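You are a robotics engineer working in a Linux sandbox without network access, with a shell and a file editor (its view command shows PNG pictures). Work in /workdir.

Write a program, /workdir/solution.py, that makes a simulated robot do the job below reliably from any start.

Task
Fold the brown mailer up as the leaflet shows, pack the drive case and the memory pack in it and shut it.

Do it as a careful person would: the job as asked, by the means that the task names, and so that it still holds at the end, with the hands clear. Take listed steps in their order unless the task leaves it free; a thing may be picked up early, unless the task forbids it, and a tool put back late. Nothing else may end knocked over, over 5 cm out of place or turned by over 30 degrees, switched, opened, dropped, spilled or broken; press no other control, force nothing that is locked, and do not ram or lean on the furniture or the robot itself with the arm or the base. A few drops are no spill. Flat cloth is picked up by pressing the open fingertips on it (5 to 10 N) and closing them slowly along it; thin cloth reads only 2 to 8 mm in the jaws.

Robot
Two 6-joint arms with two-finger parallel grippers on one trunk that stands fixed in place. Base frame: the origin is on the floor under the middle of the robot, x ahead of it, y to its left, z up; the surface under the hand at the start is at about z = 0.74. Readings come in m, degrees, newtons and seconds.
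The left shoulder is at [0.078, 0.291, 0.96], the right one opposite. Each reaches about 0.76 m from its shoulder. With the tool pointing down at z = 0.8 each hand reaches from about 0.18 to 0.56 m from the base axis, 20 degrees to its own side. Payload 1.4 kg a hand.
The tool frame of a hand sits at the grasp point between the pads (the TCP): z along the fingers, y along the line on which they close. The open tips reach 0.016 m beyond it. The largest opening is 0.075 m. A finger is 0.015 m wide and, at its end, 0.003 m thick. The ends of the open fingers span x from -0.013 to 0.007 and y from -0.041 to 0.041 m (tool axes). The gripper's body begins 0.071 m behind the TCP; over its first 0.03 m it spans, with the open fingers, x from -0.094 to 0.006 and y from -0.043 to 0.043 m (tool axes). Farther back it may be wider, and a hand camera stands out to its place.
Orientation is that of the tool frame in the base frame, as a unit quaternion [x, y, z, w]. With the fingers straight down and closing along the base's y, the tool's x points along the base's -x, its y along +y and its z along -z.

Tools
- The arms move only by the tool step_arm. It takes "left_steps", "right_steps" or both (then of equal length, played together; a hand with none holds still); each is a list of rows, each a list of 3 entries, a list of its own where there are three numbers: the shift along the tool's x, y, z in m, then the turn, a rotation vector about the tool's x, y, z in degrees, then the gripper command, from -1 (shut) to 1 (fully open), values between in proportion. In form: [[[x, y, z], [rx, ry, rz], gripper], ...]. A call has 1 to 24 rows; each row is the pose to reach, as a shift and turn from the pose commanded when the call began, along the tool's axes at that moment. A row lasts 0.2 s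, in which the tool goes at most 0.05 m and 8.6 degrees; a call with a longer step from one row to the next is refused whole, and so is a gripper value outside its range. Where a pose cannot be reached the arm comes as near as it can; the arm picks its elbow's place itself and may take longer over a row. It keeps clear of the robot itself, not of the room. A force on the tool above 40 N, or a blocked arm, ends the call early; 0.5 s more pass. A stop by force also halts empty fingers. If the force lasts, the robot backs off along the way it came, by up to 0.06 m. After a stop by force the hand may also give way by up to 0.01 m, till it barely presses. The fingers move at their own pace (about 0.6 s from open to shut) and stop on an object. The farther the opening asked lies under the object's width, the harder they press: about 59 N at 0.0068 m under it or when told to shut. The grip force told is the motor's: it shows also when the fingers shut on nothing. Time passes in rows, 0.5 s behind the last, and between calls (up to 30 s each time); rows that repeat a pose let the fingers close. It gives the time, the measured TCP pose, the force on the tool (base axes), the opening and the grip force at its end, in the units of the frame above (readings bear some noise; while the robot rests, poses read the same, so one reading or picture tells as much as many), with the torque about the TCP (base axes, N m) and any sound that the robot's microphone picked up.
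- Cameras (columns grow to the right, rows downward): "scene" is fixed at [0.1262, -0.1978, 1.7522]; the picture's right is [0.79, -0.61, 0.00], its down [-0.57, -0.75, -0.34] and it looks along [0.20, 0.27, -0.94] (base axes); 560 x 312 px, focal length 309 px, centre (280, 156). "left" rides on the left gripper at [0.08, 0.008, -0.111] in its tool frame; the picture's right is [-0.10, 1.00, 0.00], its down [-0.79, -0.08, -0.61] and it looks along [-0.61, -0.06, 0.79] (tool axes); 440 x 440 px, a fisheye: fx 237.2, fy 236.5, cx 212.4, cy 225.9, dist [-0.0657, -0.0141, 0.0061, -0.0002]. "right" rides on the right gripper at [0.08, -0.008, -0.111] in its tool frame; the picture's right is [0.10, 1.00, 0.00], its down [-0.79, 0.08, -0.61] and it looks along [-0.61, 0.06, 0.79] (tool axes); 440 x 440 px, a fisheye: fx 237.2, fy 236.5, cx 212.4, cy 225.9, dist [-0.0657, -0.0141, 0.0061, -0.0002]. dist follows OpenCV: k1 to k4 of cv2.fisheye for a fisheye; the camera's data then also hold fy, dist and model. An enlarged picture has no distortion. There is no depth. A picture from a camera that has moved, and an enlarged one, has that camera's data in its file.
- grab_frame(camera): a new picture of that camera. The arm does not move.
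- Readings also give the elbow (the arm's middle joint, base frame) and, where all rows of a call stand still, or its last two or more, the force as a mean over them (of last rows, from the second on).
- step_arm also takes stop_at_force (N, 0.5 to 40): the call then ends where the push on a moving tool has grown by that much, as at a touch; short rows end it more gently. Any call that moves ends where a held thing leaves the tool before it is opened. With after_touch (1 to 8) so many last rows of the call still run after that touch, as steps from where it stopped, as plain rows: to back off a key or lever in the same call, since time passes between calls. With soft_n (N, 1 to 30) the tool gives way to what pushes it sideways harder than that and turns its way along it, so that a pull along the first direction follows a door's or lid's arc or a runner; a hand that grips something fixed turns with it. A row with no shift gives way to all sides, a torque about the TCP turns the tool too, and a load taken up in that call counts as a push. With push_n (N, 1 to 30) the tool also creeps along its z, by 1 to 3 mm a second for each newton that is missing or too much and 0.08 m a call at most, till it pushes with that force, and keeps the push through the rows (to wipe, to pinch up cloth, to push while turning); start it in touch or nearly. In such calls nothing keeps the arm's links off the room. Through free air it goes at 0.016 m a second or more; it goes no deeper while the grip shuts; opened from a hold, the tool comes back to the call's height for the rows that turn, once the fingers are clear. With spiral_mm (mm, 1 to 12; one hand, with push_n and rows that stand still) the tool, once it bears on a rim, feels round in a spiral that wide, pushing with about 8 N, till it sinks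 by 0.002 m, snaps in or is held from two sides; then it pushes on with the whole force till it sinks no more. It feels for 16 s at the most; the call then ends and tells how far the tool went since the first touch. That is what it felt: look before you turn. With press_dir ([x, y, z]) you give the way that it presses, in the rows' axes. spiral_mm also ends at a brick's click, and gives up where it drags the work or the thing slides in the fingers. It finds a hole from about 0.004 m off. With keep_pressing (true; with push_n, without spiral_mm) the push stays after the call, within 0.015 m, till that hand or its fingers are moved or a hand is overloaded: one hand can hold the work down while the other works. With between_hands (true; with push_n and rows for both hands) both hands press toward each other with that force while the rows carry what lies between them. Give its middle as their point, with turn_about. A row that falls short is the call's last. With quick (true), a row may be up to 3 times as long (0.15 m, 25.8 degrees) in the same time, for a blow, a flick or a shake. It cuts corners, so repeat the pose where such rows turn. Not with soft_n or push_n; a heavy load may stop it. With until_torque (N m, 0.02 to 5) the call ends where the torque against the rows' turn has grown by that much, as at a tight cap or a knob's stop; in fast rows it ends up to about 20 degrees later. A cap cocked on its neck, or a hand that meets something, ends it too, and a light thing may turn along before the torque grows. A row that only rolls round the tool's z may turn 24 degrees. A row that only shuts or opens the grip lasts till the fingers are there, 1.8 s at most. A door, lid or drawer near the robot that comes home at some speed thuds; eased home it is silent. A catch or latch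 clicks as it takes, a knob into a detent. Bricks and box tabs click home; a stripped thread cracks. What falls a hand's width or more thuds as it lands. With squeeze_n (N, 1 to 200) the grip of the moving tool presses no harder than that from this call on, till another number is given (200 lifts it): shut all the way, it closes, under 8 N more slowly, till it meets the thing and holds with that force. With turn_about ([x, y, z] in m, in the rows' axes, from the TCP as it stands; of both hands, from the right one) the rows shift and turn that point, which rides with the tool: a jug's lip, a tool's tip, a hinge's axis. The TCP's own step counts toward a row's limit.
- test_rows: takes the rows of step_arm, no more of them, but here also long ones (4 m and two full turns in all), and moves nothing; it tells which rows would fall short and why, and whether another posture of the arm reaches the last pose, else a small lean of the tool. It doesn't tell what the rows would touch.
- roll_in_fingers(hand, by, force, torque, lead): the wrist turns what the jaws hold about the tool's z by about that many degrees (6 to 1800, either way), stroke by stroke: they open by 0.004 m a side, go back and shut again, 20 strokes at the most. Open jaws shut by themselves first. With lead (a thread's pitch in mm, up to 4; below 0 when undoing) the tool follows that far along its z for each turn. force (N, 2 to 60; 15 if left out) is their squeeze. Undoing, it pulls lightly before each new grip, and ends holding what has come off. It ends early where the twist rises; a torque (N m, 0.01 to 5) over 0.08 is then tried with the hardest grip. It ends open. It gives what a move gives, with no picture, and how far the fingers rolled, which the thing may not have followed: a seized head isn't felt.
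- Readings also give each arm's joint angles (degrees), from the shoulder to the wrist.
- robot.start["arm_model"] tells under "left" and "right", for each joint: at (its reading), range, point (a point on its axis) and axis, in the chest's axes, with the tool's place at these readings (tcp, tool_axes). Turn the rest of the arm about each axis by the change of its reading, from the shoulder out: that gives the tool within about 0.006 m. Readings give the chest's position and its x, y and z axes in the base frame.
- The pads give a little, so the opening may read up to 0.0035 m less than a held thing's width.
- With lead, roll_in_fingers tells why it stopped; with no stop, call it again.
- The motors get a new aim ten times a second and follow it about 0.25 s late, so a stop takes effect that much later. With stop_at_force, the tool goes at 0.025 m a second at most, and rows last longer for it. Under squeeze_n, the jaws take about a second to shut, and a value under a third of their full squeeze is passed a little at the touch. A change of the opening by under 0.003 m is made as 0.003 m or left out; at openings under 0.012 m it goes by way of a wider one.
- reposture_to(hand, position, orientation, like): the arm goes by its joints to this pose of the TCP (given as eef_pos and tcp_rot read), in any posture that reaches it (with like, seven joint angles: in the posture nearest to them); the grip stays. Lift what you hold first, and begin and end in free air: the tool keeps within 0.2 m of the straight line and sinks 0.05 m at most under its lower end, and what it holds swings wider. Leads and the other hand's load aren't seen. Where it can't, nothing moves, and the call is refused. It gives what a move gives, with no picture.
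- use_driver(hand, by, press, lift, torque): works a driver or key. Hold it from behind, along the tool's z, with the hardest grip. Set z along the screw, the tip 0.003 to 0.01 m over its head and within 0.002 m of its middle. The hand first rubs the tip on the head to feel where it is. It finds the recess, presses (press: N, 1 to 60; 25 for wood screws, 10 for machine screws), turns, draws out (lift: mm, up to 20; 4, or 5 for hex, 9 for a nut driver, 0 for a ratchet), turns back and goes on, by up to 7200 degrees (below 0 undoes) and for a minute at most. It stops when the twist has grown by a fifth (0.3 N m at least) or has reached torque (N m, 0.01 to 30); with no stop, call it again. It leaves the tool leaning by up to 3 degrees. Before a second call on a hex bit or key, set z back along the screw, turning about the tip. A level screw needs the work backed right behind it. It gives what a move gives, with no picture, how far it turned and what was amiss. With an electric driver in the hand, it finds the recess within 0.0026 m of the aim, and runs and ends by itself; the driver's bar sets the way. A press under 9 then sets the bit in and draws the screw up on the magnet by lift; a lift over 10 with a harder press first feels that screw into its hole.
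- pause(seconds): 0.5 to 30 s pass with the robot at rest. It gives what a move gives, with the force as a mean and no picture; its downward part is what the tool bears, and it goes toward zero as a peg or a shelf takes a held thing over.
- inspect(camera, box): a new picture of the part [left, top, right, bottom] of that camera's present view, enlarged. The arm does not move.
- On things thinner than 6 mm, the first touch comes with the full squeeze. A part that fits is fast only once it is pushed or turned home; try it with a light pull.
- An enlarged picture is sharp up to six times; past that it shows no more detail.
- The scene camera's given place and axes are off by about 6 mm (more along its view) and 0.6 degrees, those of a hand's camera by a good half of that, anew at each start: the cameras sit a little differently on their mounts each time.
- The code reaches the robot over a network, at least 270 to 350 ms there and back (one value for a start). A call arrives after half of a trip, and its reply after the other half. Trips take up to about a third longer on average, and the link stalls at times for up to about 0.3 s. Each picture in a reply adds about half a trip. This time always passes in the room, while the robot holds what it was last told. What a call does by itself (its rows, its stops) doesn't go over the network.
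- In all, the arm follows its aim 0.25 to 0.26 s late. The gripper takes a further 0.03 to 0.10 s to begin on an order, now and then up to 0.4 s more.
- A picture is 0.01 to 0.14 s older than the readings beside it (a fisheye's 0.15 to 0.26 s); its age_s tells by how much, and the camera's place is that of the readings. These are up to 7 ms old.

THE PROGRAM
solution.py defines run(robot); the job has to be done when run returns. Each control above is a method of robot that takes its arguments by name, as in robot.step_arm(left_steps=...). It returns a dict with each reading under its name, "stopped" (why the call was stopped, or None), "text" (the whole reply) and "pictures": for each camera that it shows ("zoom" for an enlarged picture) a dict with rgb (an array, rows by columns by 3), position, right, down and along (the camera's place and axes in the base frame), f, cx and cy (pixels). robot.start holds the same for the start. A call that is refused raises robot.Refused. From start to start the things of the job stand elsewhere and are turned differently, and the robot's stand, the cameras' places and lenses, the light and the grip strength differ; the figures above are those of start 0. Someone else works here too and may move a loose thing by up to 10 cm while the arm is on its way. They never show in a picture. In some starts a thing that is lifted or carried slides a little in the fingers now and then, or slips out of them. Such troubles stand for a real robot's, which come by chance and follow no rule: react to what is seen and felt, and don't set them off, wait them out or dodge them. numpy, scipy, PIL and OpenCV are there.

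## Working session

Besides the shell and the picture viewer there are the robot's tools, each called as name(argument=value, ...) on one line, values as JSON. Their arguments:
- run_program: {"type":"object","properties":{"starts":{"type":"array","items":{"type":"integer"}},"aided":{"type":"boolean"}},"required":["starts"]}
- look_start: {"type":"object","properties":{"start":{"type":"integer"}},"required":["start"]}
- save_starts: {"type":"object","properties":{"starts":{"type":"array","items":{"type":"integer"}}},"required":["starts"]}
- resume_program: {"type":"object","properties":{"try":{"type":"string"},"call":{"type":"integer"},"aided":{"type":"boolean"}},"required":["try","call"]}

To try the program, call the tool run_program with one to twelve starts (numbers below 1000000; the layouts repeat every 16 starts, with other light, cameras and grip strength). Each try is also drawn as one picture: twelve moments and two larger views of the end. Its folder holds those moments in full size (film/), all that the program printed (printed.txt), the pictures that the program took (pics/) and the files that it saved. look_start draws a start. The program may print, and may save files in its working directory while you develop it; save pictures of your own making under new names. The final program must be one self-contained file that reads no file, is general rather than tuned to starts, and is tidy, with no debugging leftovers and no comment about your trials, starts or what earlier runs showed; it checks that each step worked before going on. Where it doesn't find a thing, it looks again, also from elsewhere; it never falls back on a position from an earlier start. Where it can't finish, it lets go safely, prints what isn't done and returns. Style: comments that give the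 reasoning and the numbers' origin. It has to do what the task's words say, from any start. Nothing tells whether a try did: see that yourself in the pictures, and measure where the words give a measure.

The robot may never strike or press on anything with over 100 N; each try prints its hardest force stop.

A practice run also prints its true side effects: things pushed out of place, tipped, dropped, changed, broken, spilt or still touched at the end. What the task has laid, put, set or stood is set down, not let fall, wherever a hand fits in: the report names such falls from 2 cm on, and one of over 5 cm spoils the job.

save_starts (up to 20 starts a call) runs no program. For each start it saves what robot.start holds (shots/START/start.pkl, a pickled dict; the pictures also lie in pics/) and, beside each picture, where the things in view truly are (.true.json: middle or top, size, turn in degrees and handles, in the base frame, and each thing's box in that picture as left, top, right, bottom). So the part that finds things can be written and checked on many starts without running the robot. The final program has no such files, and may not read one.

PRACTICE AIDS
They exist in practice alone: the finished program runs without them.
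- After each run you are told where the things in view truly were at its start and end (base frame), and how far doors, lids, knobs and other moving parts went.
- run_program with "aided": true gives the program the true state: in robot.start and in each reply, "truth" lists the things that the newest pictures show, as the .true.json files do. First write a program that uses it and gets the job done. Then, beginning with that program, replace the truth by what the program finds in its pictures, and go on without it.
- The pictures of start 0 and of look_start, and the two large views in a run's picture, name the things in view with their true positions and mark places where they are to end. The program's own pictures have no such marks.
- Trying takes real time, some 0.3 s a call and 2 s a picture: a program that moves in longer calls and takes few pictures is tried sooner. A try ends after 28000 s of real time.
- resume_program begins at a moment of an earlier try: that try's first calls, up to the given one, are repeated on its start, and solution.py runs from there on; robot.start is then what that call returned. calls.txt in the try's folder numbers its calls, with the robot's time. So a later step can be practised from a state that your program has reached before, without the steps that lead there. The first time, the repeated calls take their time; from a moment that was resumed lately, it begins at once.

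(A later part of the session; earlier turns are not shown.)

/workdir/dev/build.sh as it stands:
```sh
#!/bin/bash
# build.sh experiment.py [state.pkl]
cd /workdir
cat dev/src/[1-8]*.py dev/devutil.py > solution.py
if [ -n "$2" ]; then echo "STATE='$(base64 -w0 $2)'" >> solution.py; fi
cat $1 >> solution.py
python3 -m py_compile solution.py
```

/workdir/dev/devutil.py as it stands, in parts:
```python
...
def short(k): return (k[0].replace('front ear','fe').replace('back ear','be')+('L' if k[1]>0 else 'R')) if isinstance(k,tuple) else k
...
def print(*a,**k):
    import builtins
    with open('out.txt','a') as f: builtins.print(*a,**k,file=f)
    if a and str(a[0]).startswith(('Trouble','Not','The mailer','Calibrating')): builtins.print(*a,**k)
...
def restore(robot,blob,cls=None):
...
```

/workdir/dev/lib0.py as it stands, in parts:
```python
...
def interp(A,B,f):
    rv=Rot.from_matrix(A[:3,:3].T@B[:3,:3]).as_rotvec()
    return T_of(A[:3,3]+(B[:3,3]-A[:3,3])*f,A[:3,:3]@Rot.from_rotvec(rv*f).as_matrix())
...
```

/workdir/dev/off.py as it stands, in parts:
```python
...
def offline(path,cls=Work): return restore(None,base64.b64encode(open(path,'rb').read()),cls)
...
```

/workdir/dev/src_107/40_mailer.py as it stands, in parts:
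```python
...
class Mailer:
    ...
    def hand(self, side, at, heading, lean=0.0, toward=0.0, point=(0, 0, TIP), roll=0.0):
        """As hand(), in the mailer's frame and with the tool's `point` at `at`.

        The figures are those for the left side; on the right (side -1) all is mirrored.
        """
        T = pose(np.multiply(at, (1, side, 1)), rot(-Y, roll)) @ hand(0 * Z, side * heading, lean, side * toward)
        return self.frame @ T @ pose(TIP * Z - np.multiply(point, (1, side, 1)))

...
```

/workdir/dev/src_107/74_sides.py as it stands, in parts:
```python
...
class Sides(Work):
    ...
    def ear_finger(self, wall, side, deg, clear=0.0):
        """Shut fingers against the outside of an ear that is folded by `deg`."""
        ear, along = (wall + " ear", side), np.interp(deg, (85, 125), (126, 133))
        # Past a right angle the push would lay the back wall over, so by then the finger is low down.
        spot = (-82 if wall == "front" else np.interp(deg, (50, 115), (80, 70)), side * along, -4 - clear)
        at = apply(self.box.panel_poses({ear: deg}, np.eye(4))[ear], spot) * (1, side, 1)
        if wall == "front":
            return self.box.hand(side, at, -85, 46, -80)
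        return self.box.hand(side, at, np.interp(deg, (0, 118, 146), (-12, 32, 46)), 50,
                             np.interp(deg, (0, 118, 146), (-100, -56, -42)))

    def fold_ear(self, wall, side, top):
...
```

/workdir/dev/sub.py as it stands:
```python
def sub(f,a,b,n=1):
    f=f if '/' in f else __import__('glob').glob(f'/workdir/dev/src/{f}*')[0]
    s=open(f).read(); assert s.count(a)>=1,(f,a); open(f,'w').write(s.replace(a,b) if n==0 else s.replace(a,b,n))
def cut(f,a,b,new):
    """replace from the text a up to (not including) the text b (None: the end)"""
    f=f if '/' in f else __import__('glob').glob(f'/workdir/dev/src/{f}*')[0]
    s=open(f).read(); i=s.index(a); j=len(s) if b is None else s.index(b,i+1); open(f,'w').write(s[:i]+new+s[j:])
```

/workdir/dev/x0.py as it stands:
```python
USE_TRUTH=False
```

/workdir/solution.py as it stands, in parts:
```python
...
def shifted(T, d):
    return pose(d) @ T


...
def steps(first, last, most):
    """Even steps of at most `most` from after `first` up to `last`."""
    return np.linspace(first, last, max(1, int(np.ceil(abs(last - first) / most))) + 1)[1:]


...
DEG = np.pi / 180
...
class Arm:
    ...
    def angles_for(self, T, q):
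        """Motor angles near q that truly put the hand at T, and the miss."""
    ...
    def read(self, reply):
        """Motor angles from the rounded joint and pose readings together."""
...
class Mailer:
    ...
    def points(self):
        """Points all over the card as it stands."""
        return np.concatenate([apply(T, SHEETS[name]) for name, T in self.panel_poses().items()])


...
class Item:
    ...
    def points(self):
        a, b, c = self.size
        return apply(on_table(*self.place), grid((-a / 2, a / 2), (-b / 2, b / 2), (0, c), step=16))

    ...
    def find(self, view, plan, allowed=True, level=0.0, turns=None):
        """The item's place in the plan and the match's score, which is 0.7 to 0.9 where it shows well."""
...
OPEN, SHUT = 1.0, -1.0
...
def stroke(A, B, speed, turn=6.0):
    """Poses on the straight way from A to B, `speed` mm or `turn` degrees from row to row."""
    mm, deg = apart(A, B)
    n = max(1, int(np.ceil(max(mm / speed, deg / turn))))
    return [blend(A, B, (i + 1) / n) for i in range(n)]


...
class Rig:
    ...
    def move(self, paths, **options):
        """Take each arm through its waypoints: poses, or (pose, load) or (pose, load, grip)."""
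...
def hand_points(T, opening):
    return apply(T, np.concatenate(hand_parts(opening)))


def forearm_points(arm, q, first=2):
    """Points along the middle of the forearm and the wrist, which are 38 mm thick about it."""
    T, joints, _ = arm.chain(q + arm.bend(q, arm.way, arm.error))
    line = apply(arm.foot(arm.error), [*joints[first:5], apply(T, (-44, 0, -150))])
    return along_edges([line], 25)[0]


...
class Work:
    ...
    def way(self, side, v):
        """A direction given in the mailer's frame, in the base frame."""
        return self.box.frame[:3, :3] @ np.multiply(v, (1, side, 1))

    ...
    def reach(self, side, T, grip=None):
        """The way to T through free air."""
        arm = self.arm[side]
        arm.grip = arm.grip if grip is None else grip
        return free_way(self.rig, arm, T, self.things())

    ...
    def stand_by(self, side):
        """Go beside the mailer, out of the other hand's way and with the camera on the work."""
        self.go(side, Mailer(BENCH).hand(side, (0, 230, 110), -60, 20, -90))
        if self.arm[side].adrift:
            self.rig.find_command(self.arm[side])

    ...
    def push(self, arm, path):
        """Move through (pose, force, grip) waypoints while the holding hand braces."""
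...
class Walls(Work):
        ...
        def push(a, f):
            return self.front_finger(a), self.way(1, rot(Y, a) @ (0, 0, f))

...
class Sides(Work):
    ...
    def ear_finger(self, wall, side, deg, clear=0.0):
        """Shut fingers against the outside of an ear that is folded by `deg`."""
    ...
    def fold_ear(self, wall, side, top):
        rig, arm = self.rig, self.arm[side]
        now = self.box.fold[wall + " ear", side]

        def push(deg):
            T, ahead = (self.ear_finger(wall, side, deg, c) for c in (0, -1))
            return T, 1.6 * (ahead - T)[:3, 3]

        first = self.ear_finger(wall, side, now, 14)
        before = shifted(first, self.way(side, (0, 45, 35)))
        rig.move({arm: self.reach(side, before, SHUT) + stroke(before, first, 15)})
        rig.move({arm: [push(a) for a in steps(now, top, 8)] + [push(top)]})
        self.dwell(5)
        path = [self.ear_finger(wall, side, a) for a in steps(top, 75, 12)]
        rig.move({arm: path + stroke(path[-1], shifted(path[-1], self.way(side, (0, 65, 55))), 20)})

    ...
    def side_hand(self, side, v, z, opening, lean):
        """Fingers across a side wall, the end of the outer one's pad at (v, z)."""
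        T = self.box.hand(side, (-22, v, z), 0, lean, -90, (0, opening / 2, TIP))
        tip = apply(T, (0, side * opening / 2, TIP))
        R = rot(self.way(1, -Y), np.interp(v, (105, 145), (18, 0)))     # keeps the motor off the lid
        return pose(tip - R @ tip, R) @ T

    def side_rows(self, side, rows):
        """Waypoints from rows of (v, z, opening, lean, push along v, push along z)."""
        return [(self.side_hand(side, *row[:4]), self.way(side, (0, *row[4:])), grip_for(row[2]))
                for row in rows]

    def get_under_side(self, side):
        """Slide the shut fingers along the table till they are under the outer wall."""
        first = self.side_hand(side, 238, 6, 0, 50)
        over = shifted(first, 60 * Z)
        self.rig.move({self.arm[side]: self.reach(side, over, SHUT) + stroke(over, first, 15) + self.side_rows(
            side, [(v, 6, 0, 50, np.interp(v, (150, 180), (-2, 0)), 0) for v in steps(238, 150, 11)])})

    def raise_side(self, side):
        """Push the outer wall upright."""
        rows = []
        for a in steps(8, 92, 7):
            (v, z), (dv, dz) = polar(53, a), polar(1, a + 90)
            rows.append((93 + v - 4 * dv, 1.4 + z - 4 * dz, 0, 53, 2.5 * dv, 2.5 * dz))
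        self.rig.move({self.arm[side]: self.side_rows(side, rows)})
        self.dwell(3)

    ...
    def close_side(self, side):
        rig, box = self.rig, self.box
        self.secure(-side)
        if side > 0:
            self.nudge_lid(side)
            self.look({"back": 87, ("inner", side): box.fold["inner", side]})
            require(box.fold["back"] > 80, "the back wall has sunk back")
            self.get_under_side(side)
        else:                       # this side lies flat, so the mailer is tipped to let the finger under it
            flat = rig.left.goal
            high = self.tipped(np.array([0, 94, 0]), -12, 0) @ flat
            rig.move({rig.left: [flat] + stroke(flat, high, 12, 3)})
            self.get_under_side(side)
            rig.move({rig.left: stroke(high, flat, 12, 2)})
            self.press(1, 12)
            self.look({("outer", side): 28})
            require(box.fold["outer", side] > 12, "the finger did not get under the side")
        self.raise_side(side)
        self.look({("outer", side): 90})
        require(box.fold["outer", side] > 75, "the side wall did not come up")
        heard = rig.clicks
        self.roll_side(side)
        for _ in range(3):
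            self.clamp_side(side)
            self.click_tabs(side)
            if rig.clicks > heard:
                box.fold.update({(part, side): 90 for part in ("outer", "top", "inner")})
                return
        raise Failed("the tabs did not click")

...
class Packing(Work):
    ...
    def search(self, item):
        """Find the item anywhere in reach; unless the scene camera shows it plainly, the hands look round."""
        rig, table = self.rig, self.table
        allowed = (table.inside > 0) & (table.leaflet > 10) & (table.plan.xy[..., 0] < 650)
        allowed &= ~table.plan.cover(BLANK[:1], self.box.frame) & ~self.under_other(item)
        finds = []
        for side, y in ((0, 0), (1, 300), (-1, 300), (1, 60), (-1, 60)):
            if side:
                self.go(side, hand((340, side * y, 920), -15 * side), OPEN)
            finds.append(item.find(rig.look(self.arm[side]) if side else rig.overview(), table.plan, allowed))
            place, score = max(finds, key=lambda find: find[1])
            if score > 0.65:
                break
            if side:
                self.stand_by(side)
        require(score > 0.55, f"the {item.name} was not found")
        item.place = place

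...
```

```bash
cd /workdir; python3 - <<'E'
exec(open('/workdir/dev/sub.py').read())
sub('74','''        first = self.ear_finger(wall, side, now, 14)
        before = shifted(first, self.way(side, (0, 45, 35)))
        rig.move({arm: self.reach(side, before, SHUT) + stroke(before, first, 15)})
        rig.move({arm: [push(a) for a in steps(now, top, 8)] + [push(top)]})
''','''        # Stretched out to the back ear, the arm can fall 8 mm short. It also trails its aim,
        # so it waits beside the ear; else it would cut the corner and land on the ear's edge.
        first, near = (self.ear_finger(wall, side, now, c) for c in (14 if wall == "front" else 22, 11))
        before = shifted(first, self.way(side, (0, 45, 35)))
        rig.move({arm: self.reach(side, before, SHUT) + [before] * 2 + stroke(before, first, 15)})
        rig.move({arm: [near] + [push(a) for a in steps(now, top, 8)] + [push(top)]})
''')
cut('74','    def get_under_side(self, side):','    def raise_side','''    def get_under_side(self, side, z):
        """Slide the shut fingers, z mm over the table, till they are under the outer wall."""
        first = self.side_hand(side, 238, z, 0, 50)
        over, near = shifted(first, 60 * Z), shifted(first, 12 * Z)
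        rows = [(v, z, 0, 50, np.interp(v, (150, 180), (-2, 0)), 0) for v in steps(238, 150, 11)]
        self.rig.move({self.arm[side]: self.reach(side, over, SHUT) + stroke(over, near, 15) + stroke(near, first, 4)
                       + self.side_rows(side, rows + [(150, 6, 0, 50, -2, 0)])})

''')
sub('74','''"the back wall has sunk back")
            self.get_under_side(side)''','''"the back wall has sunk back")
            self.get_under_side(side, 6)        # its edge was bent up by some 15 mm''')
sub('74','''12, 3)})
            self.get_under_side(side)''','''12, 3)})
            self.get_under_side(side, 12)''')
sub('77','''            place, score = max(finds, key=lambda find: find[1])
            if score > 0.65:
                break
            if side:
                self.stand_by(side)
''','''            place, score = max(finds, key=lambda find: find[1])
            if side:
                self.stand_by(side)
            if score > 0.65:
                break
''')
E
diff -r dev/src dev/src_107 | grep -c '^[<>]'; cat dev/off.py | head -20; dev/build.sh dev/x0.py
cat > /tmp/earchk.py <<'E'
exec(open('/workdir/dev/off.py').read())
import builtins
for d in sorted(glob.glob('/workdir/runs/10[57]_start*')):
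    out=[]
    for side,n in ((1,'close_sideL'),(-1,'close_sideR')):
        w=restore(None,base64.b64encode(open(f'{d}/{n}.pkl','rb').read())); arm=w.arm[side]
        w.box.fold['back']=87
        leaf=cKDTree(w.table.points); it=cKDTree(np.concatenate([i.points() for i in w.items]))
        for c in (14,22):
            T=w.ear_finger('back',side,-12,c); r=[]
            for P in (shifted(T,w.way(side,(0,45,35))),T):
                q,miss=arm.angles_for(P,arm.home); H=hand_points(P,0)
                r.append((-miss,(np.minimum(q-arm.low,arm.high-q)/DEG).min(),min(leaf.query(H)[0].min(),leaf.query(forearm_points(arm,q))[0].min()-38),it.query(H)[0].min()))
            out.append(np.min(r,0).round().astype(int).tolist())
    builtins.print(d[-3:],*out)
E
python3 /tmp/earchk.py; cp dev/final_108.py solution.py
```

```text
29
# offline access to the sources
import glob,pickle
exec(''.join(open(f).read() for f in sorted(glob.glob('/workdir/dev/src/[1-8]*.py')))+open('/workdir/dev/devutil.py').read())
import os,functools
from builtins import print
def offline(path,cls=Work): return restore(None,base64.b64encode(open(path,'rb').read()),cls)
@functools.cache
def table_of(start): return offline(sorted(glob.glob(f'/workdir/runs/*_start{start}/Walls.pkl'))[-1]).table
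300 [0, 10, 185, 65] [0, 1, 177, 64] [0, 16, 174, 80] [0, 10, 167, 80]
301 [0, 8, 51, 120] [0, 1, 44, 122] [0, 7, 83, 99] [0, 1, 77, 105]
302 [0, 3, 65, 137] [-1, 1, 58, 141] [0, 8, 34, 125] [0, 1, 27, 129]
303 [0, 2, 90, 104] [-1, 1, 84, 109] [0, 10, 12, 145] [0, 1, 5, 150]
304 [0, 14, 66, 110] [0, 11, 59, 114] [-1, 1, 123, 97] [-5, 1, 116, 102]
305 [0, 9, 121, 87] [0, 2, 113, 87] [0, 3, 169, 145] [-1, 1, 161, 147]
306 [0, 18, 153, 87] [0, 13, 146, 87] [-1, 1, 146, 101] [-2, 1, 139, 100]
307 [0, 13, 97, 109] [0, 4, 91, 109] [0, 9, 60, 114] [0, 1, 53, 119]
308 [0, 12, 99, 109] [0, 3, 93, 110] [0, 11, 161, 90] [0, 4, 153, 89]
309 [0, 10, 166, 97] [0, 1, 158, 97] [0, 1, 164, 112] [-1, 1, 156, 114]
310 [0, 15, 108, 93] [0, 8, 101, 99] [-1, 1, 93, 115] [-1, 1, 86, 115]
311 [0, 6, 31, 93] [0, 1, 23, 99] [0, 12, 66, 97] [0, 3, 59, 103]
312 [-1, 1, 223, 69] [-2, 1, 215, 69] [0, 1, 181, 112] [-1, 1, 174, 114]
313 [0, 6, 110, 93] [-1, 1, 104, 98] [0, 11, 20, 182] [0, 2, 15, 187]
314 [0, 4, 53, 125] [-1, 1, 46, 127] [0, 6, 62, 93] [0, 1, 55, 99]
315 [0, 3, 82, 97] [-1, 1, 75, 99] [0, 16, 124, 93] [0, 12, 117, 96]
316 [0, 1, 179, 65] [-1, 1, 171, 64] [0, 12, 170, 83] [0, 3, 162, 83]
317 [0, 7, 50, 121] [0, 1, 43, 123] [0, 3, 77, 118] [-1, 1, 71, 125]
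318 [-1, 1, 60, 142] [-1, 1, 53, 147] [0, 1, 30, 127] [-1, 1, 23, 132]
319 [0, 4, 98, 100] [-1, 1, 92, 105] [0, 13, 15, 137] [0, 7, 9, 143]
320 [0, 14, 63, 111] [0, 11, 57, 116] [-1, 1, 123, 97] [-8, 1, 116, 102]
321 [0, 9, 122, 88] [0, 1, 115, 88] [0, 1, 168, 142] [-3, 1, 160, 144]
322 [0, 14, 149, 89] [0, 7, 141, 89] [-1, 1, 146, 98] [-2, 1, 139, 98]
323 [0, 12, 101, 110] [0, 3, 95, 110] [0, 4, 58, 117] [-1, 1, 51, 122]
```

```bash
cd /workdir; sed -n 896,905p dev/final_108.py; grep -n -A26 "def angles_for" dev/final_108.py | cut -d- -f2-; grep -A24 "def command_for" dev/final_108.py; cat > /tmp/earchk2.py <<'E'
exec(open('/workdir/dev/off.py').read())
import builtins
for d in ('107_start320','107_start316','110_start217020','110_start173004','105_start303'):
    side=-1
    w=offline(f'/workdir/runs/{d}/close_sideR.pkl'); arm=w.arm[side]; w.box.fold['back']=87
    for c in (0,14,22):
        T=w.ear_finger('back',side,-10,c)
        builtins.print(d,c,w.box.place.round(),[ ((q/DEG).round().tolist(),round(m,1)) for q,m in (arm.angles_for(P,arm.home) for P in (shifted(T,w.way(side,(0,45,35))),T))])
builtins.print(arm.low/DEG,arm.high/DEG)
E
python3 /tmp/earchk2.py
```

```text
def hand(tip, heading, lean=0.0, toward=0.0):
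    """Tool pose with the fingertips at `tip`.

    The camera looks toward `heading` (degrees about z); the fingers point down, and by `lean`
    degrees toward the direction `toward`.
    """
    R = rot(rot(Z, toward) @ -Y, lean) @ rot(Z, heading) @ DOWN
    return pose(np.asarray(tip, float) - TIP * R[:, 2], R)


246:    def angles_for(self, T, q):
        """Motor angles near q that truly put the hand at T, and the miss."""
        ideal = inv(self.foot(self.error)) @ T
        links, miss = self.ideal_angles(ideal, q)
        if miss > 1:        # from a stretched posture the search may not get away
            links, miss = min((links, miss), self.ideal_angles(ideal, self.home), key=lambda found: found[1])
        exact = links - self.bend(links, self.way, self.error)
        if miss < 1 and np.all((exact > self.low + DEG) & (exact < self.high - DEG)):
            return exact, miss
        return min((self.within_stops(T, np.clip(first, self.low + DEG, self.high - DEG)) for first in (exact, q)),
                   key=lambda found: found[1])

    def within_stops(self, T, q):
        """With a joint at its stop, the fingertips keep their place and the hand's attitude gives.

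        A miss of 5 then stands for 8 degrees.
        """
        low, high, tip = self.low + DEG, self.high - DEG, pose(TIP * Z)
        weight = np.array([1, 1, 1, 35, 35, 35])
        for _ in range(25):
            now, J = self.true_pose(q) @ tip, self.jacobian(q)[1]
            J[:3] += cross(J[3:].T, TIP * now[:3, 2]).T
            miss, J = gap(now, T @ tip) * weight, J * weight[:, None]
            J *= np.where(J.T @ miss > 0, q < high, q > low)
            step = np.linalg.solve(J.T @ J + 200 * np.eye(6), J.T @ miss)
            q = np.clip(q + step * min(1, 0.35 / (np.abs(step).max() + 1e-12)), low, high)
            if np.abs(step).max() < 2e-4:
    def command_for(self, T, load):
        """Motor command that brings the hand to T next, pressing with `load` (N) at the tips.

        Each joint is led by its friction in the way it has to go, so that it does not trail.
        """
        q, miss = self.angles_for(T, self.aim)
        turn = q - self.aim
        way = np.where(np.abs(turn) > 0.04 * DEG, np.sign(turn), self.way)
        q = q + self.error[self.PLAY] * np.r_[(way - self.way)[:3], 0, 0, 0]
        self.aim, self.way, self.goal, self.load = q, way, T, np.asarray(load, float)
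        return q + 0.85 * self.FRICTION * way + self.give(q, self.load), miss

    def loaded_pose(self):
        """The true pose, with the sag from what the hand now presses on."""
        pushed = self.jacobian(self.q)[1].T @ np.r_[self.force / 1000, self.torque]
        return self.true_pose(torque=self.weight_torques(self.q) + pushed)

    def tip(self):
        return apply(self.true_pose(), (0, 0, TIP))

    def tip_error(self):
        return self.tip() - apply(self.goal, (0, 0, TIP))

    def give(self, q, load):
        """Turn of the soft joints under a force (N) at the fingertips, and a torque (N m) if given."""
107_start320 0 [422.  -0.   1.] [([-1.0, 77.0, 34.0, 84.0, 37.0, -21.0], np.float64(0.0)), ([4.0, 77.0, 41.0, 71.0, 36.0, -13.0], np.float64(0.0))]
107_start320 14 [422.  -0.   1.] [([-0.0, 79.0, 29.0, 84.0, 37.0, -18.0], np.float64(1.3)), ([5.0, 82.0, 29.0, 76.0, 36.0, -12.0], np.float64(0.5))]
107_start320 22 [422.  -0.   1.] [([-0.0, 78.0, 29.0, 81.0, 37.0, -16.0], np.float64(7.4)), ([5.0, 83.0, 29.0, 73.0, 36.0, -10.0], np.float64(4.9))]
107_start316 0 [422.   1.   0.] [([0.0, 67.0, 52.0, 69.0, 41.0, -15.0], np.float64(0.0)), ([5.0, 69.0, 56.0, 56.0, 41.0, -7.0], np.float64(0.0))]
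107_start316 14 [422.   1.   0.] [([0.0, 72.0, 41.0, 74.0, 41.0, -14.0], np.float64(0.0)), ([5.0, 73.0, 47.0, 61.0, 40.0, -6.0], np.float64(0.0))]
107_start316 22 [422.   1.   0.] [([1.0, 77.0, 33.0, 78.0, 41.0, -14.0], np.float64(0.0)), ([6.0, 77.0, 40.0, 64.0, 40.0, -6.0], np.float64(0.0))]
110_start217020 0 [421.   2.   0.] [([0.0, 67.0, 52.0, 68.0, 41.0, -15.0], np.float64(0.0)), ([6.0, 69.0, 57.0, 56.0, 41.0, -7.0], np.float64(0.0))]
110_start217020 14 [421.   2.   0.] [([1.0, 72.0, 42.0, 73.0, 41.0, -14.0], np.float64(0.0)), ([6.0, 73.0, 47.0, 60.0, 41.0, -6.0], np.float64(0.0))]
110_start217020 22 [421.   2.   0.] [([1.0, 76.0, 34.0, 77.0, 41.0, -14.0], np.float64(0.0)), ([6.0, 76.0, 41.0, 63.0, 41.0, -6.0], np.float64(0.0))]
110_start173004 0 [423.  -2.  -0.] [([-0.0, 66.0, 53.0, 68.0, 41.0, -14.0], np.float64(0.0)), ([5.0, 68.0, 57.0, 56.0, 41.0, -6.0], np.float64(0.0))]
110_start173004 14 [423.  -2.  -0.] [([-0.0, 71.0, 43.0, 73.0, 41.0, -14.0], np.float64(0.0)), ([5.0, 73.0, 48.0, 60.0, 41.0, -6.0], np.float64(0.0))]
110_start173004 22 [423.  -2.  -0.] [([0.0, 75.0, 35.0, 77.0, 41.0, -14.0], np.float64(0.0)), ([5.0, 76.0, 42.0, 63.0, 41.0, -6.0], np.float64(0.0))]
105_start303 0 [424.  -3.   0.] [([0.0, 68.0, 50.0, 73.0, 42.0, -19.0], np.float64(0.0)), ([5.0, 70.0, 55.0, 60.0, 41.0, -11.0], np.float64(0.0))]
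105_start303 14 [424.  -3.   0.] [([0.0, 74.0, 39.0, 78.0, 42.0, -19.0], np.float64(0.0)), ([5.0, 75.0, 45.0, 65.0, 41.0, -11.0], np.float64(0.0))]
105_start303 22 [424.  -3.   0.] [([1.0, 78.0, 30.0, 82.0, 41.0, -18.0], np.float64(0.0)), ([6.0, 78.0, 38.0, 69.0, 41.0, -11.0], np.float64(0.0))]
[-148.  -88.   28.  -88.    2. -118.] [173. 118. 175.  88. 178. 118.]
```

```bash
cd /workdir; python3 - <<'E'
exec(open('/workdir/dev/sub.py').read())
sub('74','''        return self.box.hand(side, at, np.interp(deg, (0, 118, 146), (-12, 32, 46)), 50,
                             np.interp(deg, (0, 118, 146), (-100, -56, -42)))
''','''        # Off the ear the hand is turned more, which keeps the wrist within the arm's reach.
        heading = np.interp(deg, (0, 118, 146), (-12, 32, 46)) + max(clear, 0) / 2
        return self.box.hand(side, at, heading, 50, heading - 88)
''')
sub('74','''        # Stretched out to the back ear, the arm can fall 8 mm short. It also trails its aim,
        # so it waits beside the ear; else it would cut the corner and land on the ear's edge.
''','''        # The finger passes the back ear's edge with 14 mm to spare, twice what friction can cost.
        # The arm trails its aim, so it waits beside the ear, or it would cut the corner.
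''')
E
python3 /tmp/earchk.py | awk '{print $1,$6,$7,$8,$9,$14,$15,$16,$17}' | paste - - ; (for g in "0 1 2 3" "4 5 6 7" "8 9 10 11" "12 13 14 15"; do python3 dev/dry.py $g & done; wait) 2>&1 | sort -n | cut -c1-260
```

```text
300 [0, 34, 191, 58] [0, 38, 183, 80]	301 [0, 32, 59, 129] [0, 31, 92, 98]
302 [0, 29, 76, 139] [0, 32, 41, 130]	303 [0, 29, 102, 107] [0, 34, 16, 142]
304 [0, 36, 73, 116] [0, 22, 134, 89]	305 [0, 33, 128, 83] [0, 28, 177, 143]
306 [0, 39, 160, 82] [0, 26, 155, 99]	307 [0, 35, 108, 113] [0, 33, 67, 118]
308 [0, 34, 107, 120] [0, 34, 168, 89]	309 [0, 33, 173, 97] [0, 28, 172, 111]
310 [0, 36, 115, 90] [0, 27, 101, 110]	311 [0, 31, 38, 90] [0, 34, 73, 96]
312 [0, 25, 231, 66] [0, 29, 188, 111]	313 [0, 32, 119, 89] [0, 34, 26, 188]
314 [0, 31, 61, 136] [0, 32, 68, 87]	315 [0, 30, 89, 96] [0, 38, 132, 102]
316 [0, 28, 185, 60] [0, 35, 176, 83]	317 [0, 31, 58, 130] [0, 28, 86, 114]
318 [0, 27, 71, 145] [0, 29, 38, 131]	319 [0, 30, 109, 103] [0, 35, 19, 136]
320 [0, 36, 69, 116] [0, 22, 134, 89]	321 [0, 32, 130, 84] [0, 27, 176, 140]
322 [0, 36, 156, 85] [0, 26, 155, 96]	323 [0, 34, 112, 114] [0, 31, 65, 120]
0 375 mem->[ 320. -284.  250.] {'squeeze_wing/r/miss': -1}
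1 380 dri->[524. 340. -10.] {'squeeze_wing/r/miss': -1}
2 380 mem->[ 512. -368.  190.] dri->[536. 328. 170.] {'squeeze_wing/r/miss': -1}
3 370 dri->[404. 364. 170.] {'get_under_side/l/item': -1, 'squeeze_wing/r/miss': -1}
4 380 mem->[ 524. -368.  190.] dri->[392. 364. 170.] {'squeeze_wing/r/miss': -1}
5 440 dri->[512. 352. 170.] {'squeeze_wing/r/miss': -1}
6 380 dri->[296. 280. 110.] {'squeeze_wing/r/miss': -1}
7 345 mem->[ 320. -296.  250.] dri->[308. 292. -10.] {'squeeze_wing/r/miss': -1}
8 450 dri->[536. 352. -10.] {'squeeze_wing/r/miss': -1}
9 340 mem->[ 332. -464.   70.] dri->[308. 292. -10.] {'squeeze_wing/r/miss': -1}
10 340 mem->[ 308. -284.   70.] {'squeeze_wing/r/miss': -1}
11 380 dri->[452. 364. -10.] {'squeeze_wing/r/miss': -1}
12 405 mem->[ 500. -356.   10.] dri->[572. 316. 110.] {'squeeze_wing/r/miss': -1}
13 345 mem->[ 320. -308.   70.] {'squeeze_wing/r/miss': -1}
14 335 mem->[ 344. -392.   10.] {'squeeze_wing/r/miss': -1}
15 335 {'squeeze_wing/r/miss': -1}
```

```bash
cd /workdir; python3 dev/final.py; cp solution.py dev/final_113.py; cp -r dev/src dev/src_113; diff dev/final_108.py solution.py; python3 -c "
print([(s,s%16) for s in (305004,316012,327013,338015,349008,360002,371011,382001,393015,404008,415002,426014)])"
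```

```text
unused ['_', '__init__', 'run']
undefined []
2511 lines; long: []
1729,1730c1729,1731
<         return self.box.hand(side, at, np.interp(deg, (0, 118, 146), (-12, 32, 46)), 50,
<                              np.interp(deg, (0, 118, 146), (-100, -56, -42)))
---
>         # Off the ear the hand is turned more, which keeps the wrist within the arm's reach.
>         heading = np.interp(deg, (0, 118, 146), (-12, 32, 46)) + max(clear, 0) / 2
>         return self.box.hand(side, at, heading, 50, heading - 88)
1740c1741,1743
<         first = self.ear_finger(wall, side, now, 14)
---
>         # The finger passes the back ear's edge with 14 mm to spare, twice what friction can cost.
>         # The arm trails its aim, so it waits beside the ear, or it would cut the corner.
>         first, near = (self.ear_finger(wall, side, now, c) for c in (14 if wall == "front" else 22, 11))
1742,1743c1745,1746
<         rig.move({arm: self.reach(side, before, SHUT) + stroke(before, first, 15)})
<         rig.move({arm: [push(a) for a in steps(now, top, 8)] + [push(top)]})
---
>         rig.move({arm: self.reach(side, before, SHUT) + [before] * 2 + stroke(before, first, 15)})
>         rig.move({arm: [near] + [push(a) for a in steps(now, top, 8)] + [push(top)]})
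1771,1776c1774,1780
<     def get_under_side(self, side):
<         """Slide the shut fingers along the table till they are under the outer wall."""
<         first = self.side_hand(side, 238, 6, 0, 50)
<         over = shifted(first, 60 * Z)
<         self.rig.move({self.arm[side]: self.reach(side, over, SHUT) + stroke(over, first, 15) + self.side_rows(
<             side, [(v, 6, 0, 50, np.interp(v, (150, 180), (-2, 0)), 0) for v in steps(238, 150, 11)])})
---
>     def get_under_side(self, side, z):
>         """Slide the shut fingers, z mm over the table, till they are under the outer wall."""
>         first = self.side_hand(side, 238, z, 0, 50)
>         over, near = shifted(first, 60 * Z), shifted(first, 12 * Z)
>         rows = [(v, z, 0, 50, np.interp(v, (150, 180), (-2, 0)), 0) for v in steps(238, 150, 11)]
>         self.rig.move({self.arm[side]: self.reach(side, over, SHUT) + stroke(over, near, 15) + stroke(near, first, 4)
>                        + self.side_rows(side, rows + [(150, 6, 0, 50, -2, 0)])})
1881c1885
<             self.get_under_side(side)
---
>             self.get_under_side(side, 6)        # its edge was bent up by some 15 mm
1886c1890
<             self.get_under_side(side)
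---
>             self.get_under_side(side, 12)
1962,1963d1965
<             if score > 0.65:
<                 break
1965a1968,1969
>             if score > 0.65:
>                 break
[(305004, 12), (316012, 12), (327013, 5), (338015, 15), (349008, 0), (360002, 2), (371011, 3), (382001, 1), (393015, 7), (404008, 8), (415002, 10), (426014, 14)]
```

run_program(starts=[305004,316012,327013,338015,349008,360002,371011,382001,393015,404008,415002,426014])

```text
start 305004: the program ran to its end; ended at 985 s after 479 calls; force stops 0; side effects: none; picture: runs/113_start305004/film.png
truly, at the start (base frame, m): brown mailer middle [0.459, -0.015, 0.741], turned -79.0 degrees; drive case middle [0.561, 0.254, 0.748], turned -173.0 degrees; brown mailer inside top [0.462, -0.014, 0.743], turned -79.0 degrees; memory pack middle [0.519, -0.301, 0.748], turned -61.0 degrees; brown mailer right front ear middle [0.398, -0.142, 0.741], turned to -0.0 degrees (shut 90.0, open 0.0); brown mailer front wall middle [0.376, -0.031, 0.741], turned to 0.0 degrees (shut 90.0, open 0.0); brown mailer right outer wall middle [0.482, -0.137, 0.741], turned to -0.0 degrees (shut 90.0, open 0.0); brown mailer right wall top middle [0.488, -0.17, 0.741], turned to 0.0 degrees (shut 90.0, open 0.0); brown mailer right inner wall middle [0.495, -0.203, 0.741], turned to 0.0 degrees (shut 90.0, open 0.0); brown mailer left front ear middle [0.355, 0.081, 0.741], turned to -0.0 degrees (shut 90.0, open 0.0); brown mailer right back ear middle [0.562, -0.111, 0.741], turned to 0.0 degrees (shut 90.0, open 0.0); brown mailer back wall middle [0.542, 0.001, 0.741], turned to -0.0 degrees (shut 90.0, open 0.0); brown mailer left outer wall middle [0.435, 0.107, 0.741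], turned to -0.0 degrees (shut 90.0, open 0.0); brown mailer left wall top middle [0.429, 0.14, 0.741], turned to 0.0 degrees (shut 90.0, open 0.0); brown mailer left inner wall middle [0.422, 0.173, 0.741], turned to 0.0 degrees (shut 90.0, open 0.0); brown mailer left back ear middle [0.519, 0.112, 0.741], turned to 0.0 degrees (shut 90.0, open 0.0)
truly, at the end (base frame, m): brown mailer middle [0.443, -0.001, 0.741], turned -87.0 degrees; brown mailer right wall top middle [0.448, -0.091, 0.802], turned to 92.3 degrees (shut 90.0, open 0.0); brown mailer right outer wall middle [0.448, -0.095, 0.772], turned to 89.6 degrees (shut 90.0, open 0.0); brown mailer right lid wing middle [0.448, -0.083, 0.778], turned to 90.8 degrees (shut 90.0, open 0.0); brown mailer right inner wall middle [0.447, -0.087, 0.772], turned to 87.0 degrees (shut 90.0, open 0.0); brown mailer left wall top middle [0.439, 0.089, 0.802], turned to 93.6 degrees (shut 90.0, open 0.0); brown mailer left outer wall middle [0.439, 0.092, 0.772], turned to 89.6 degrees (shut 90.0, open 0.0); brown mailer left inner wall middle [0.439, 0.085, 0.772], turned to 85.7 degrees (shut 90.0, open 0.0); brown mailer left lid wing middle [0.44, 0.081, 0.778], turned to 89.0 degrees (shut 90.0, open 0.0); brown mailer lid middle [0.444, -0.001, 0.8], turned to 91.2 degrees (shut 90.0, open 0.0); brown mailer back wall middle [0.497, 0.001, 0.772], turned to 91.2 degrees (shut 90.0, open 0.0); brown mailer tuck flap middle [0.392, -0.004, 0.771], turned to 88.4 degrees (shut 90.0, open 0.0); brown mailer front wall middle [0.389, -0.004, 0.772], turned to 89.2 degrees (shut 90.0, open 0.0); mailer leaflet middle [0.886, -0.057, 0.873], turned -90.0 degrees
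truly, parts that move: brown mailer right front ear turns from 90 (shut) to 0 (open) degrees: -0 at the start, -24 to 145.7 on the way, 89.5 at the end; brown mailer front wall turns from 90 (shut) to 0 (open) degrees: 0 at the start, 0 to 145 on the way, 89.2 at the end; brown mailer right outer wall turns from 90 (shut) to 0 (open) degrees: -0 at the start, -0 to 90.5 on the way, 89.6 at the end; brown mailer right wall top turns from 90 (shut) to 0 (open) degrees: 0 at the start, 0 to 99.8 on the way, 92.3 at the end; brown mailer right inner wall turns from 90 (shut) to 0 (open) degrees: 0 at the start, 0 to 106.2 on the way, 87 at the end; brown mailer left front ear turns from 90 (shut) to 0 (open) degrees: -0 at the start, -24 to 141 on the way, 89.5 at the end; brown mailer right back ear turns from 90 (shut) to 0 (open) degrees: 0 at the start, -19.5 to 140.5 on the way, 89.5 at the end; brown mailer back wall turns from 90 (shut) to 0 (open) degrees: -0 at the start, -0.1 to 144.7 on the way, 91.2 at the end
The mailer is folded, packed and shut.

start 316012: the program ran to its end; ended at 958 s after 478 calls; force stops 0; side effects: none; picture: runs/113_start316012/film.png
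truly, at the start (base frame, m): brown mailer middle [0.459, -0.015, 0.741], turned -79.0 degrees; drive case middle [0.561, 0.254, 0.748], turned -173.0 degrees; brown mailer inside top [0.462, -0.014, 0.743], turned -79.0 degrees; memory pack middle [0.519, -0.301, 0.748], turned -61.0 degrees; brown mailer left inner wall middle [0.422, 0.173, 0.741], turned to 0.0 degrees (shut 90.0, open 0.0); brown mailer right front ear middle [0.398, -0.142, 0.741], turned to -0.0 degrees (shut 90.0, open 0.0); brown mailer right inner wall middle [0.495, -0.203, 0.741], turned to 0.0 degrees (shut 90.0, open 0.0); brown mailer left wall top middle [0.429, 0.14, 0.741], turned to 0.0 degrees (shut 90.0, open 0.0)
truly, at the end (base frame, m): brown mailer right wall top middle [0.446, -0.099, 0.802], turned to 92.4 degrees (shut 90.0, open 0.0); brown mailer right outer wall middle [0.446, -0.102, 0.772], turned to 89.6 degrees (shut 90.0, open 0.0); brown mailer right lid wing middle [0.446, -0.091, 0.778], turned to 90.0 degrees (shut 90.0, open 0.0); brown mailer right inner wall middle [0.445, -0.095, 0.772], turned to 86.9 degrees (shut 90.0, open 0.0); brown mailer left wall top middle [0.439, 0.081, 0.802], turned to 93.6 degrees (shut 90.0, open 0.0); brown mailer left outer wall middle [0.439, 0.085, 0.772], turned to 89.6 degrees (shut 90.0, open 0.0); brown mailer left inner wall middle [0.439, 0.077, 0.772], turned to 85.7 degrees (shut 90.0, open 0.0); brown mailer left lid wing middle [0.44, 0.073, 0.778], turned to 91.0 degrees (shut 90.0, open 0.0); brown mailer lid middle [0.443, -0.009, 0.8], turned to 91.3 degrees (shut 90.0, open 0.0); brown mailer back wall middle [0.496, -0.007, 0.772], turned to 91.2 degrees (shut 90.0, open 0.0); brown mailer tuck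 flap middle [0.391, -0.011, 0.771], turned to 88.3 degrees (shut 90.0, open 0.0); brown mailer front wall middle [0.388, -0.011, 0.772], turned to 89.2 degrees (shut 90.0, open 0.0); mailer leaflet middle [0.886, -0.057, 0.873], turned -90.0 degrees
truly, parts that move: brown mailer left inner wall turns from 90 (shut) to 0 (open) degrees: 0 at the start, 0 to 107.7 on the way, 85.7 at the end; brown mailer right front ear turns from 90 (shut) to 0 (open) degrees: -0 at the start, -23.6 to 139.1 on the way, 89.5 at the end; brown mailer right inner wall turns from 90 (shut) to 0 (open) degrees: 0 at the start, 0 to 112.2 on the way, 86.9 at the end; brown mailer left wall top turns from 90 (shut) to 0 (open) degrees: 0 at the start, 0 to 96.6 on the way, 93.6 at the end; brown mailer right wall top turns from 90 (shut) to 0 (open) degrees: 0 at the start, 0 to 100 on the way, 92.4 at the end; brown mailer right outer wall turns from 90 (shut) to 0 (open) degrees: -0 at the start, -0 to 90.4 on the way, 89.6 at the end; brown mailer left front ear turns from 90 (shut) to 0 (open) degrees: -0 at the start, -23.6 to 140.3 on the way, 89.5 at the end; brown mailer left outer wall turns from 90 (shut) to 0 (open) degrees: -0 at the start, -0.1 to 90.5 on the way, 89.6 at the end
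The mailer is folded, packed and shut.

start 327013: the program ran to its end; ended at 927 s after 459 calls; force stops 0; side effects: none; picture: runs/113_start327013/film.png
truly, at the start (base frame, m): brown mailer middle [0.444, -0.136, 0.741], turned -117.0 degrees; drive case middle [0.498, 0.332, 0.748], turned -114.0 degrees; brown mailer inside top [0.448, -0.137, 0.743], turned -117.0 degrees; memory pack middle [0.502, -0.405, 0.748], turned 39.0 degrees; brown mailer left front ear middle [0.423, 0.004, 0.741], turned to -0.0 degrees (shut 90.0, open 0.0); brown mailer front wall middle [0.369, -0.097, 0.741], turned to 0.0 degrees (shut 90.0, open 0.0); brown mailer left wall top middle [0.517, 0.004, 0.741], turned to 0.0 degrees (shut 90.0, open 0.0); brown mailer left outer wall middle [0.501, -0.026, 0.741], turned to -0.0 degrees (shut 90.0, open 0.0); brown mailer left inner wall middle [0.532, 0.034, 0.741], turned to 0.0 degrees (shut 90.0, open 0.0); brown mailer right inner wall middle [0.356, -0.305, 0.741], turned to 0.0 degrees (shut 90.0, open 0.0); brown mailer right front ear middle [0.318, -0.198, 0.741], turned to -0.0 degrees (shut 90.0, open 0.0); brown mailer right wall top middle [0.371, -0.276, 0.741], turned to 0.0 degrees (shut 90.0, open 0.0); brown mailer left back ear middle [0.57, -0.073, 0.741], turned to 0.0 degrees (shut 90.0, open 0.0); brown mailer right outer wall middle [0.387, -0.246, 0.741], turned to -0.0 degrees (shut 90.0, open 0.0); brown mailer back wall middle [0.519, -0.175, 0.741], turned to -0.0 degrees (shut 90.0, open 0.0); brown mailer right back ear middle [0.465, -0.275, 0.741], turned to 0.0 degrees (shut 90.0, open 0.0)
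truly, at the end (base frame, m): brown mailer right wall top middle [0.434, -0.092, 0.802], turned to 91.4 degrees (shut 90.0, open 0.0); brown mailer right outer wall middle [0.434, -0.095, 0.772], turned to 89.5 degrees (shut 90.0, open 0.0); brown mailer right lid wing middle [0.434, -0.084, 0.778], turned to 89.0 degrees (shut 90.0, open 0.0); brown mailer right inner wall middle [0.434, -0.088, 0.772], turned to 88.0 degrees (shut 90.0, open 0.0); brown mailer left wall top middle [0.433, 0.088, 0.802], turned to 93.6 degrees (shut 90.0, open 0.0); brown mailer left outer wall middle [0.433, 0.092, 0.772], turned to 89.6 degrees (shut 90.0, open 0.0); brown mailer left inner wall middle [0.433, 0.085, 0.772], turned to 85.7 degrees (shut 90.0, open 0.0); brown mailer left lid wing middle [0.434, 0.08, 0.778], turned to 91.1 degrees (shut 90.0, open 0.0); brown mailer lid middle [0.434, -0.002, 0.8], turned to 91.3 degrees (shut 90.0, open 0.0); brown mailer back wall middle [0.487, -0.002, 0.772], turned to 91.2 degrees (shut 90.0, open 0.0); brown mailer tuck flap middle [0.382, -0.002, 0.771], turned to 88.3 degrees (shut 90.0, open 0.0); brown mailer front wall middle [0.379, -0.002, 0.772], turned to 89.2 degrees (shut 90.0, open 0.0); mailer leaflet middle [0.874, -0.073, 0.873], turned -87.0 degrees
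truly, parts that move: brown mailer left front ear turns from 90 (shut) to 0 (open) degrees: -0 at the start, -21 to 140.2 on the way, 89.5 at the end; brown mailer front wall turns from 90 (shut) to 0 (open) degrees: 0 at the start, 0 to 143.9 on the way, 89.2 at the end; brown mailer left wall top turns from 90 (shut) to 0 (open) degrees: 0 at the start, 0 to 98.6 on the way, 93.6 at the end; brown mailer left outer wall turns from 90 (shut) to 0 (open) degrees: -0 at the start, -0.1 to 90.5 on the way, 89.6 at the end; brown mailer left inner wall turns from 90 (shut) to 0 (open) degrees: 0 at the start, 0 to 109.6 on the way, 85.7 at the end; brown mailer right inner wall turns from 90 (shut) to 0 (open) degrees: 0 at the start, 0 to 106.5 on the way, 88 at the end; brown mailer right front ear turns from 90 (shut) to 0 (open) degrees: -0 at the start, -21 to 142.4 on the way, 89.5 at the end; brown mailer right wall top turns from 90 (shut) to 0 (open) degrees: 0 at the start, 0 to 99.2 on the way, 91.4 at the end
The mailer is folded, packed and shut.

start 338015: the program ran to its end; ended at 954 s after 484 calls; force stops 0; side effects: none; picture: runs/113_start338015/film.png
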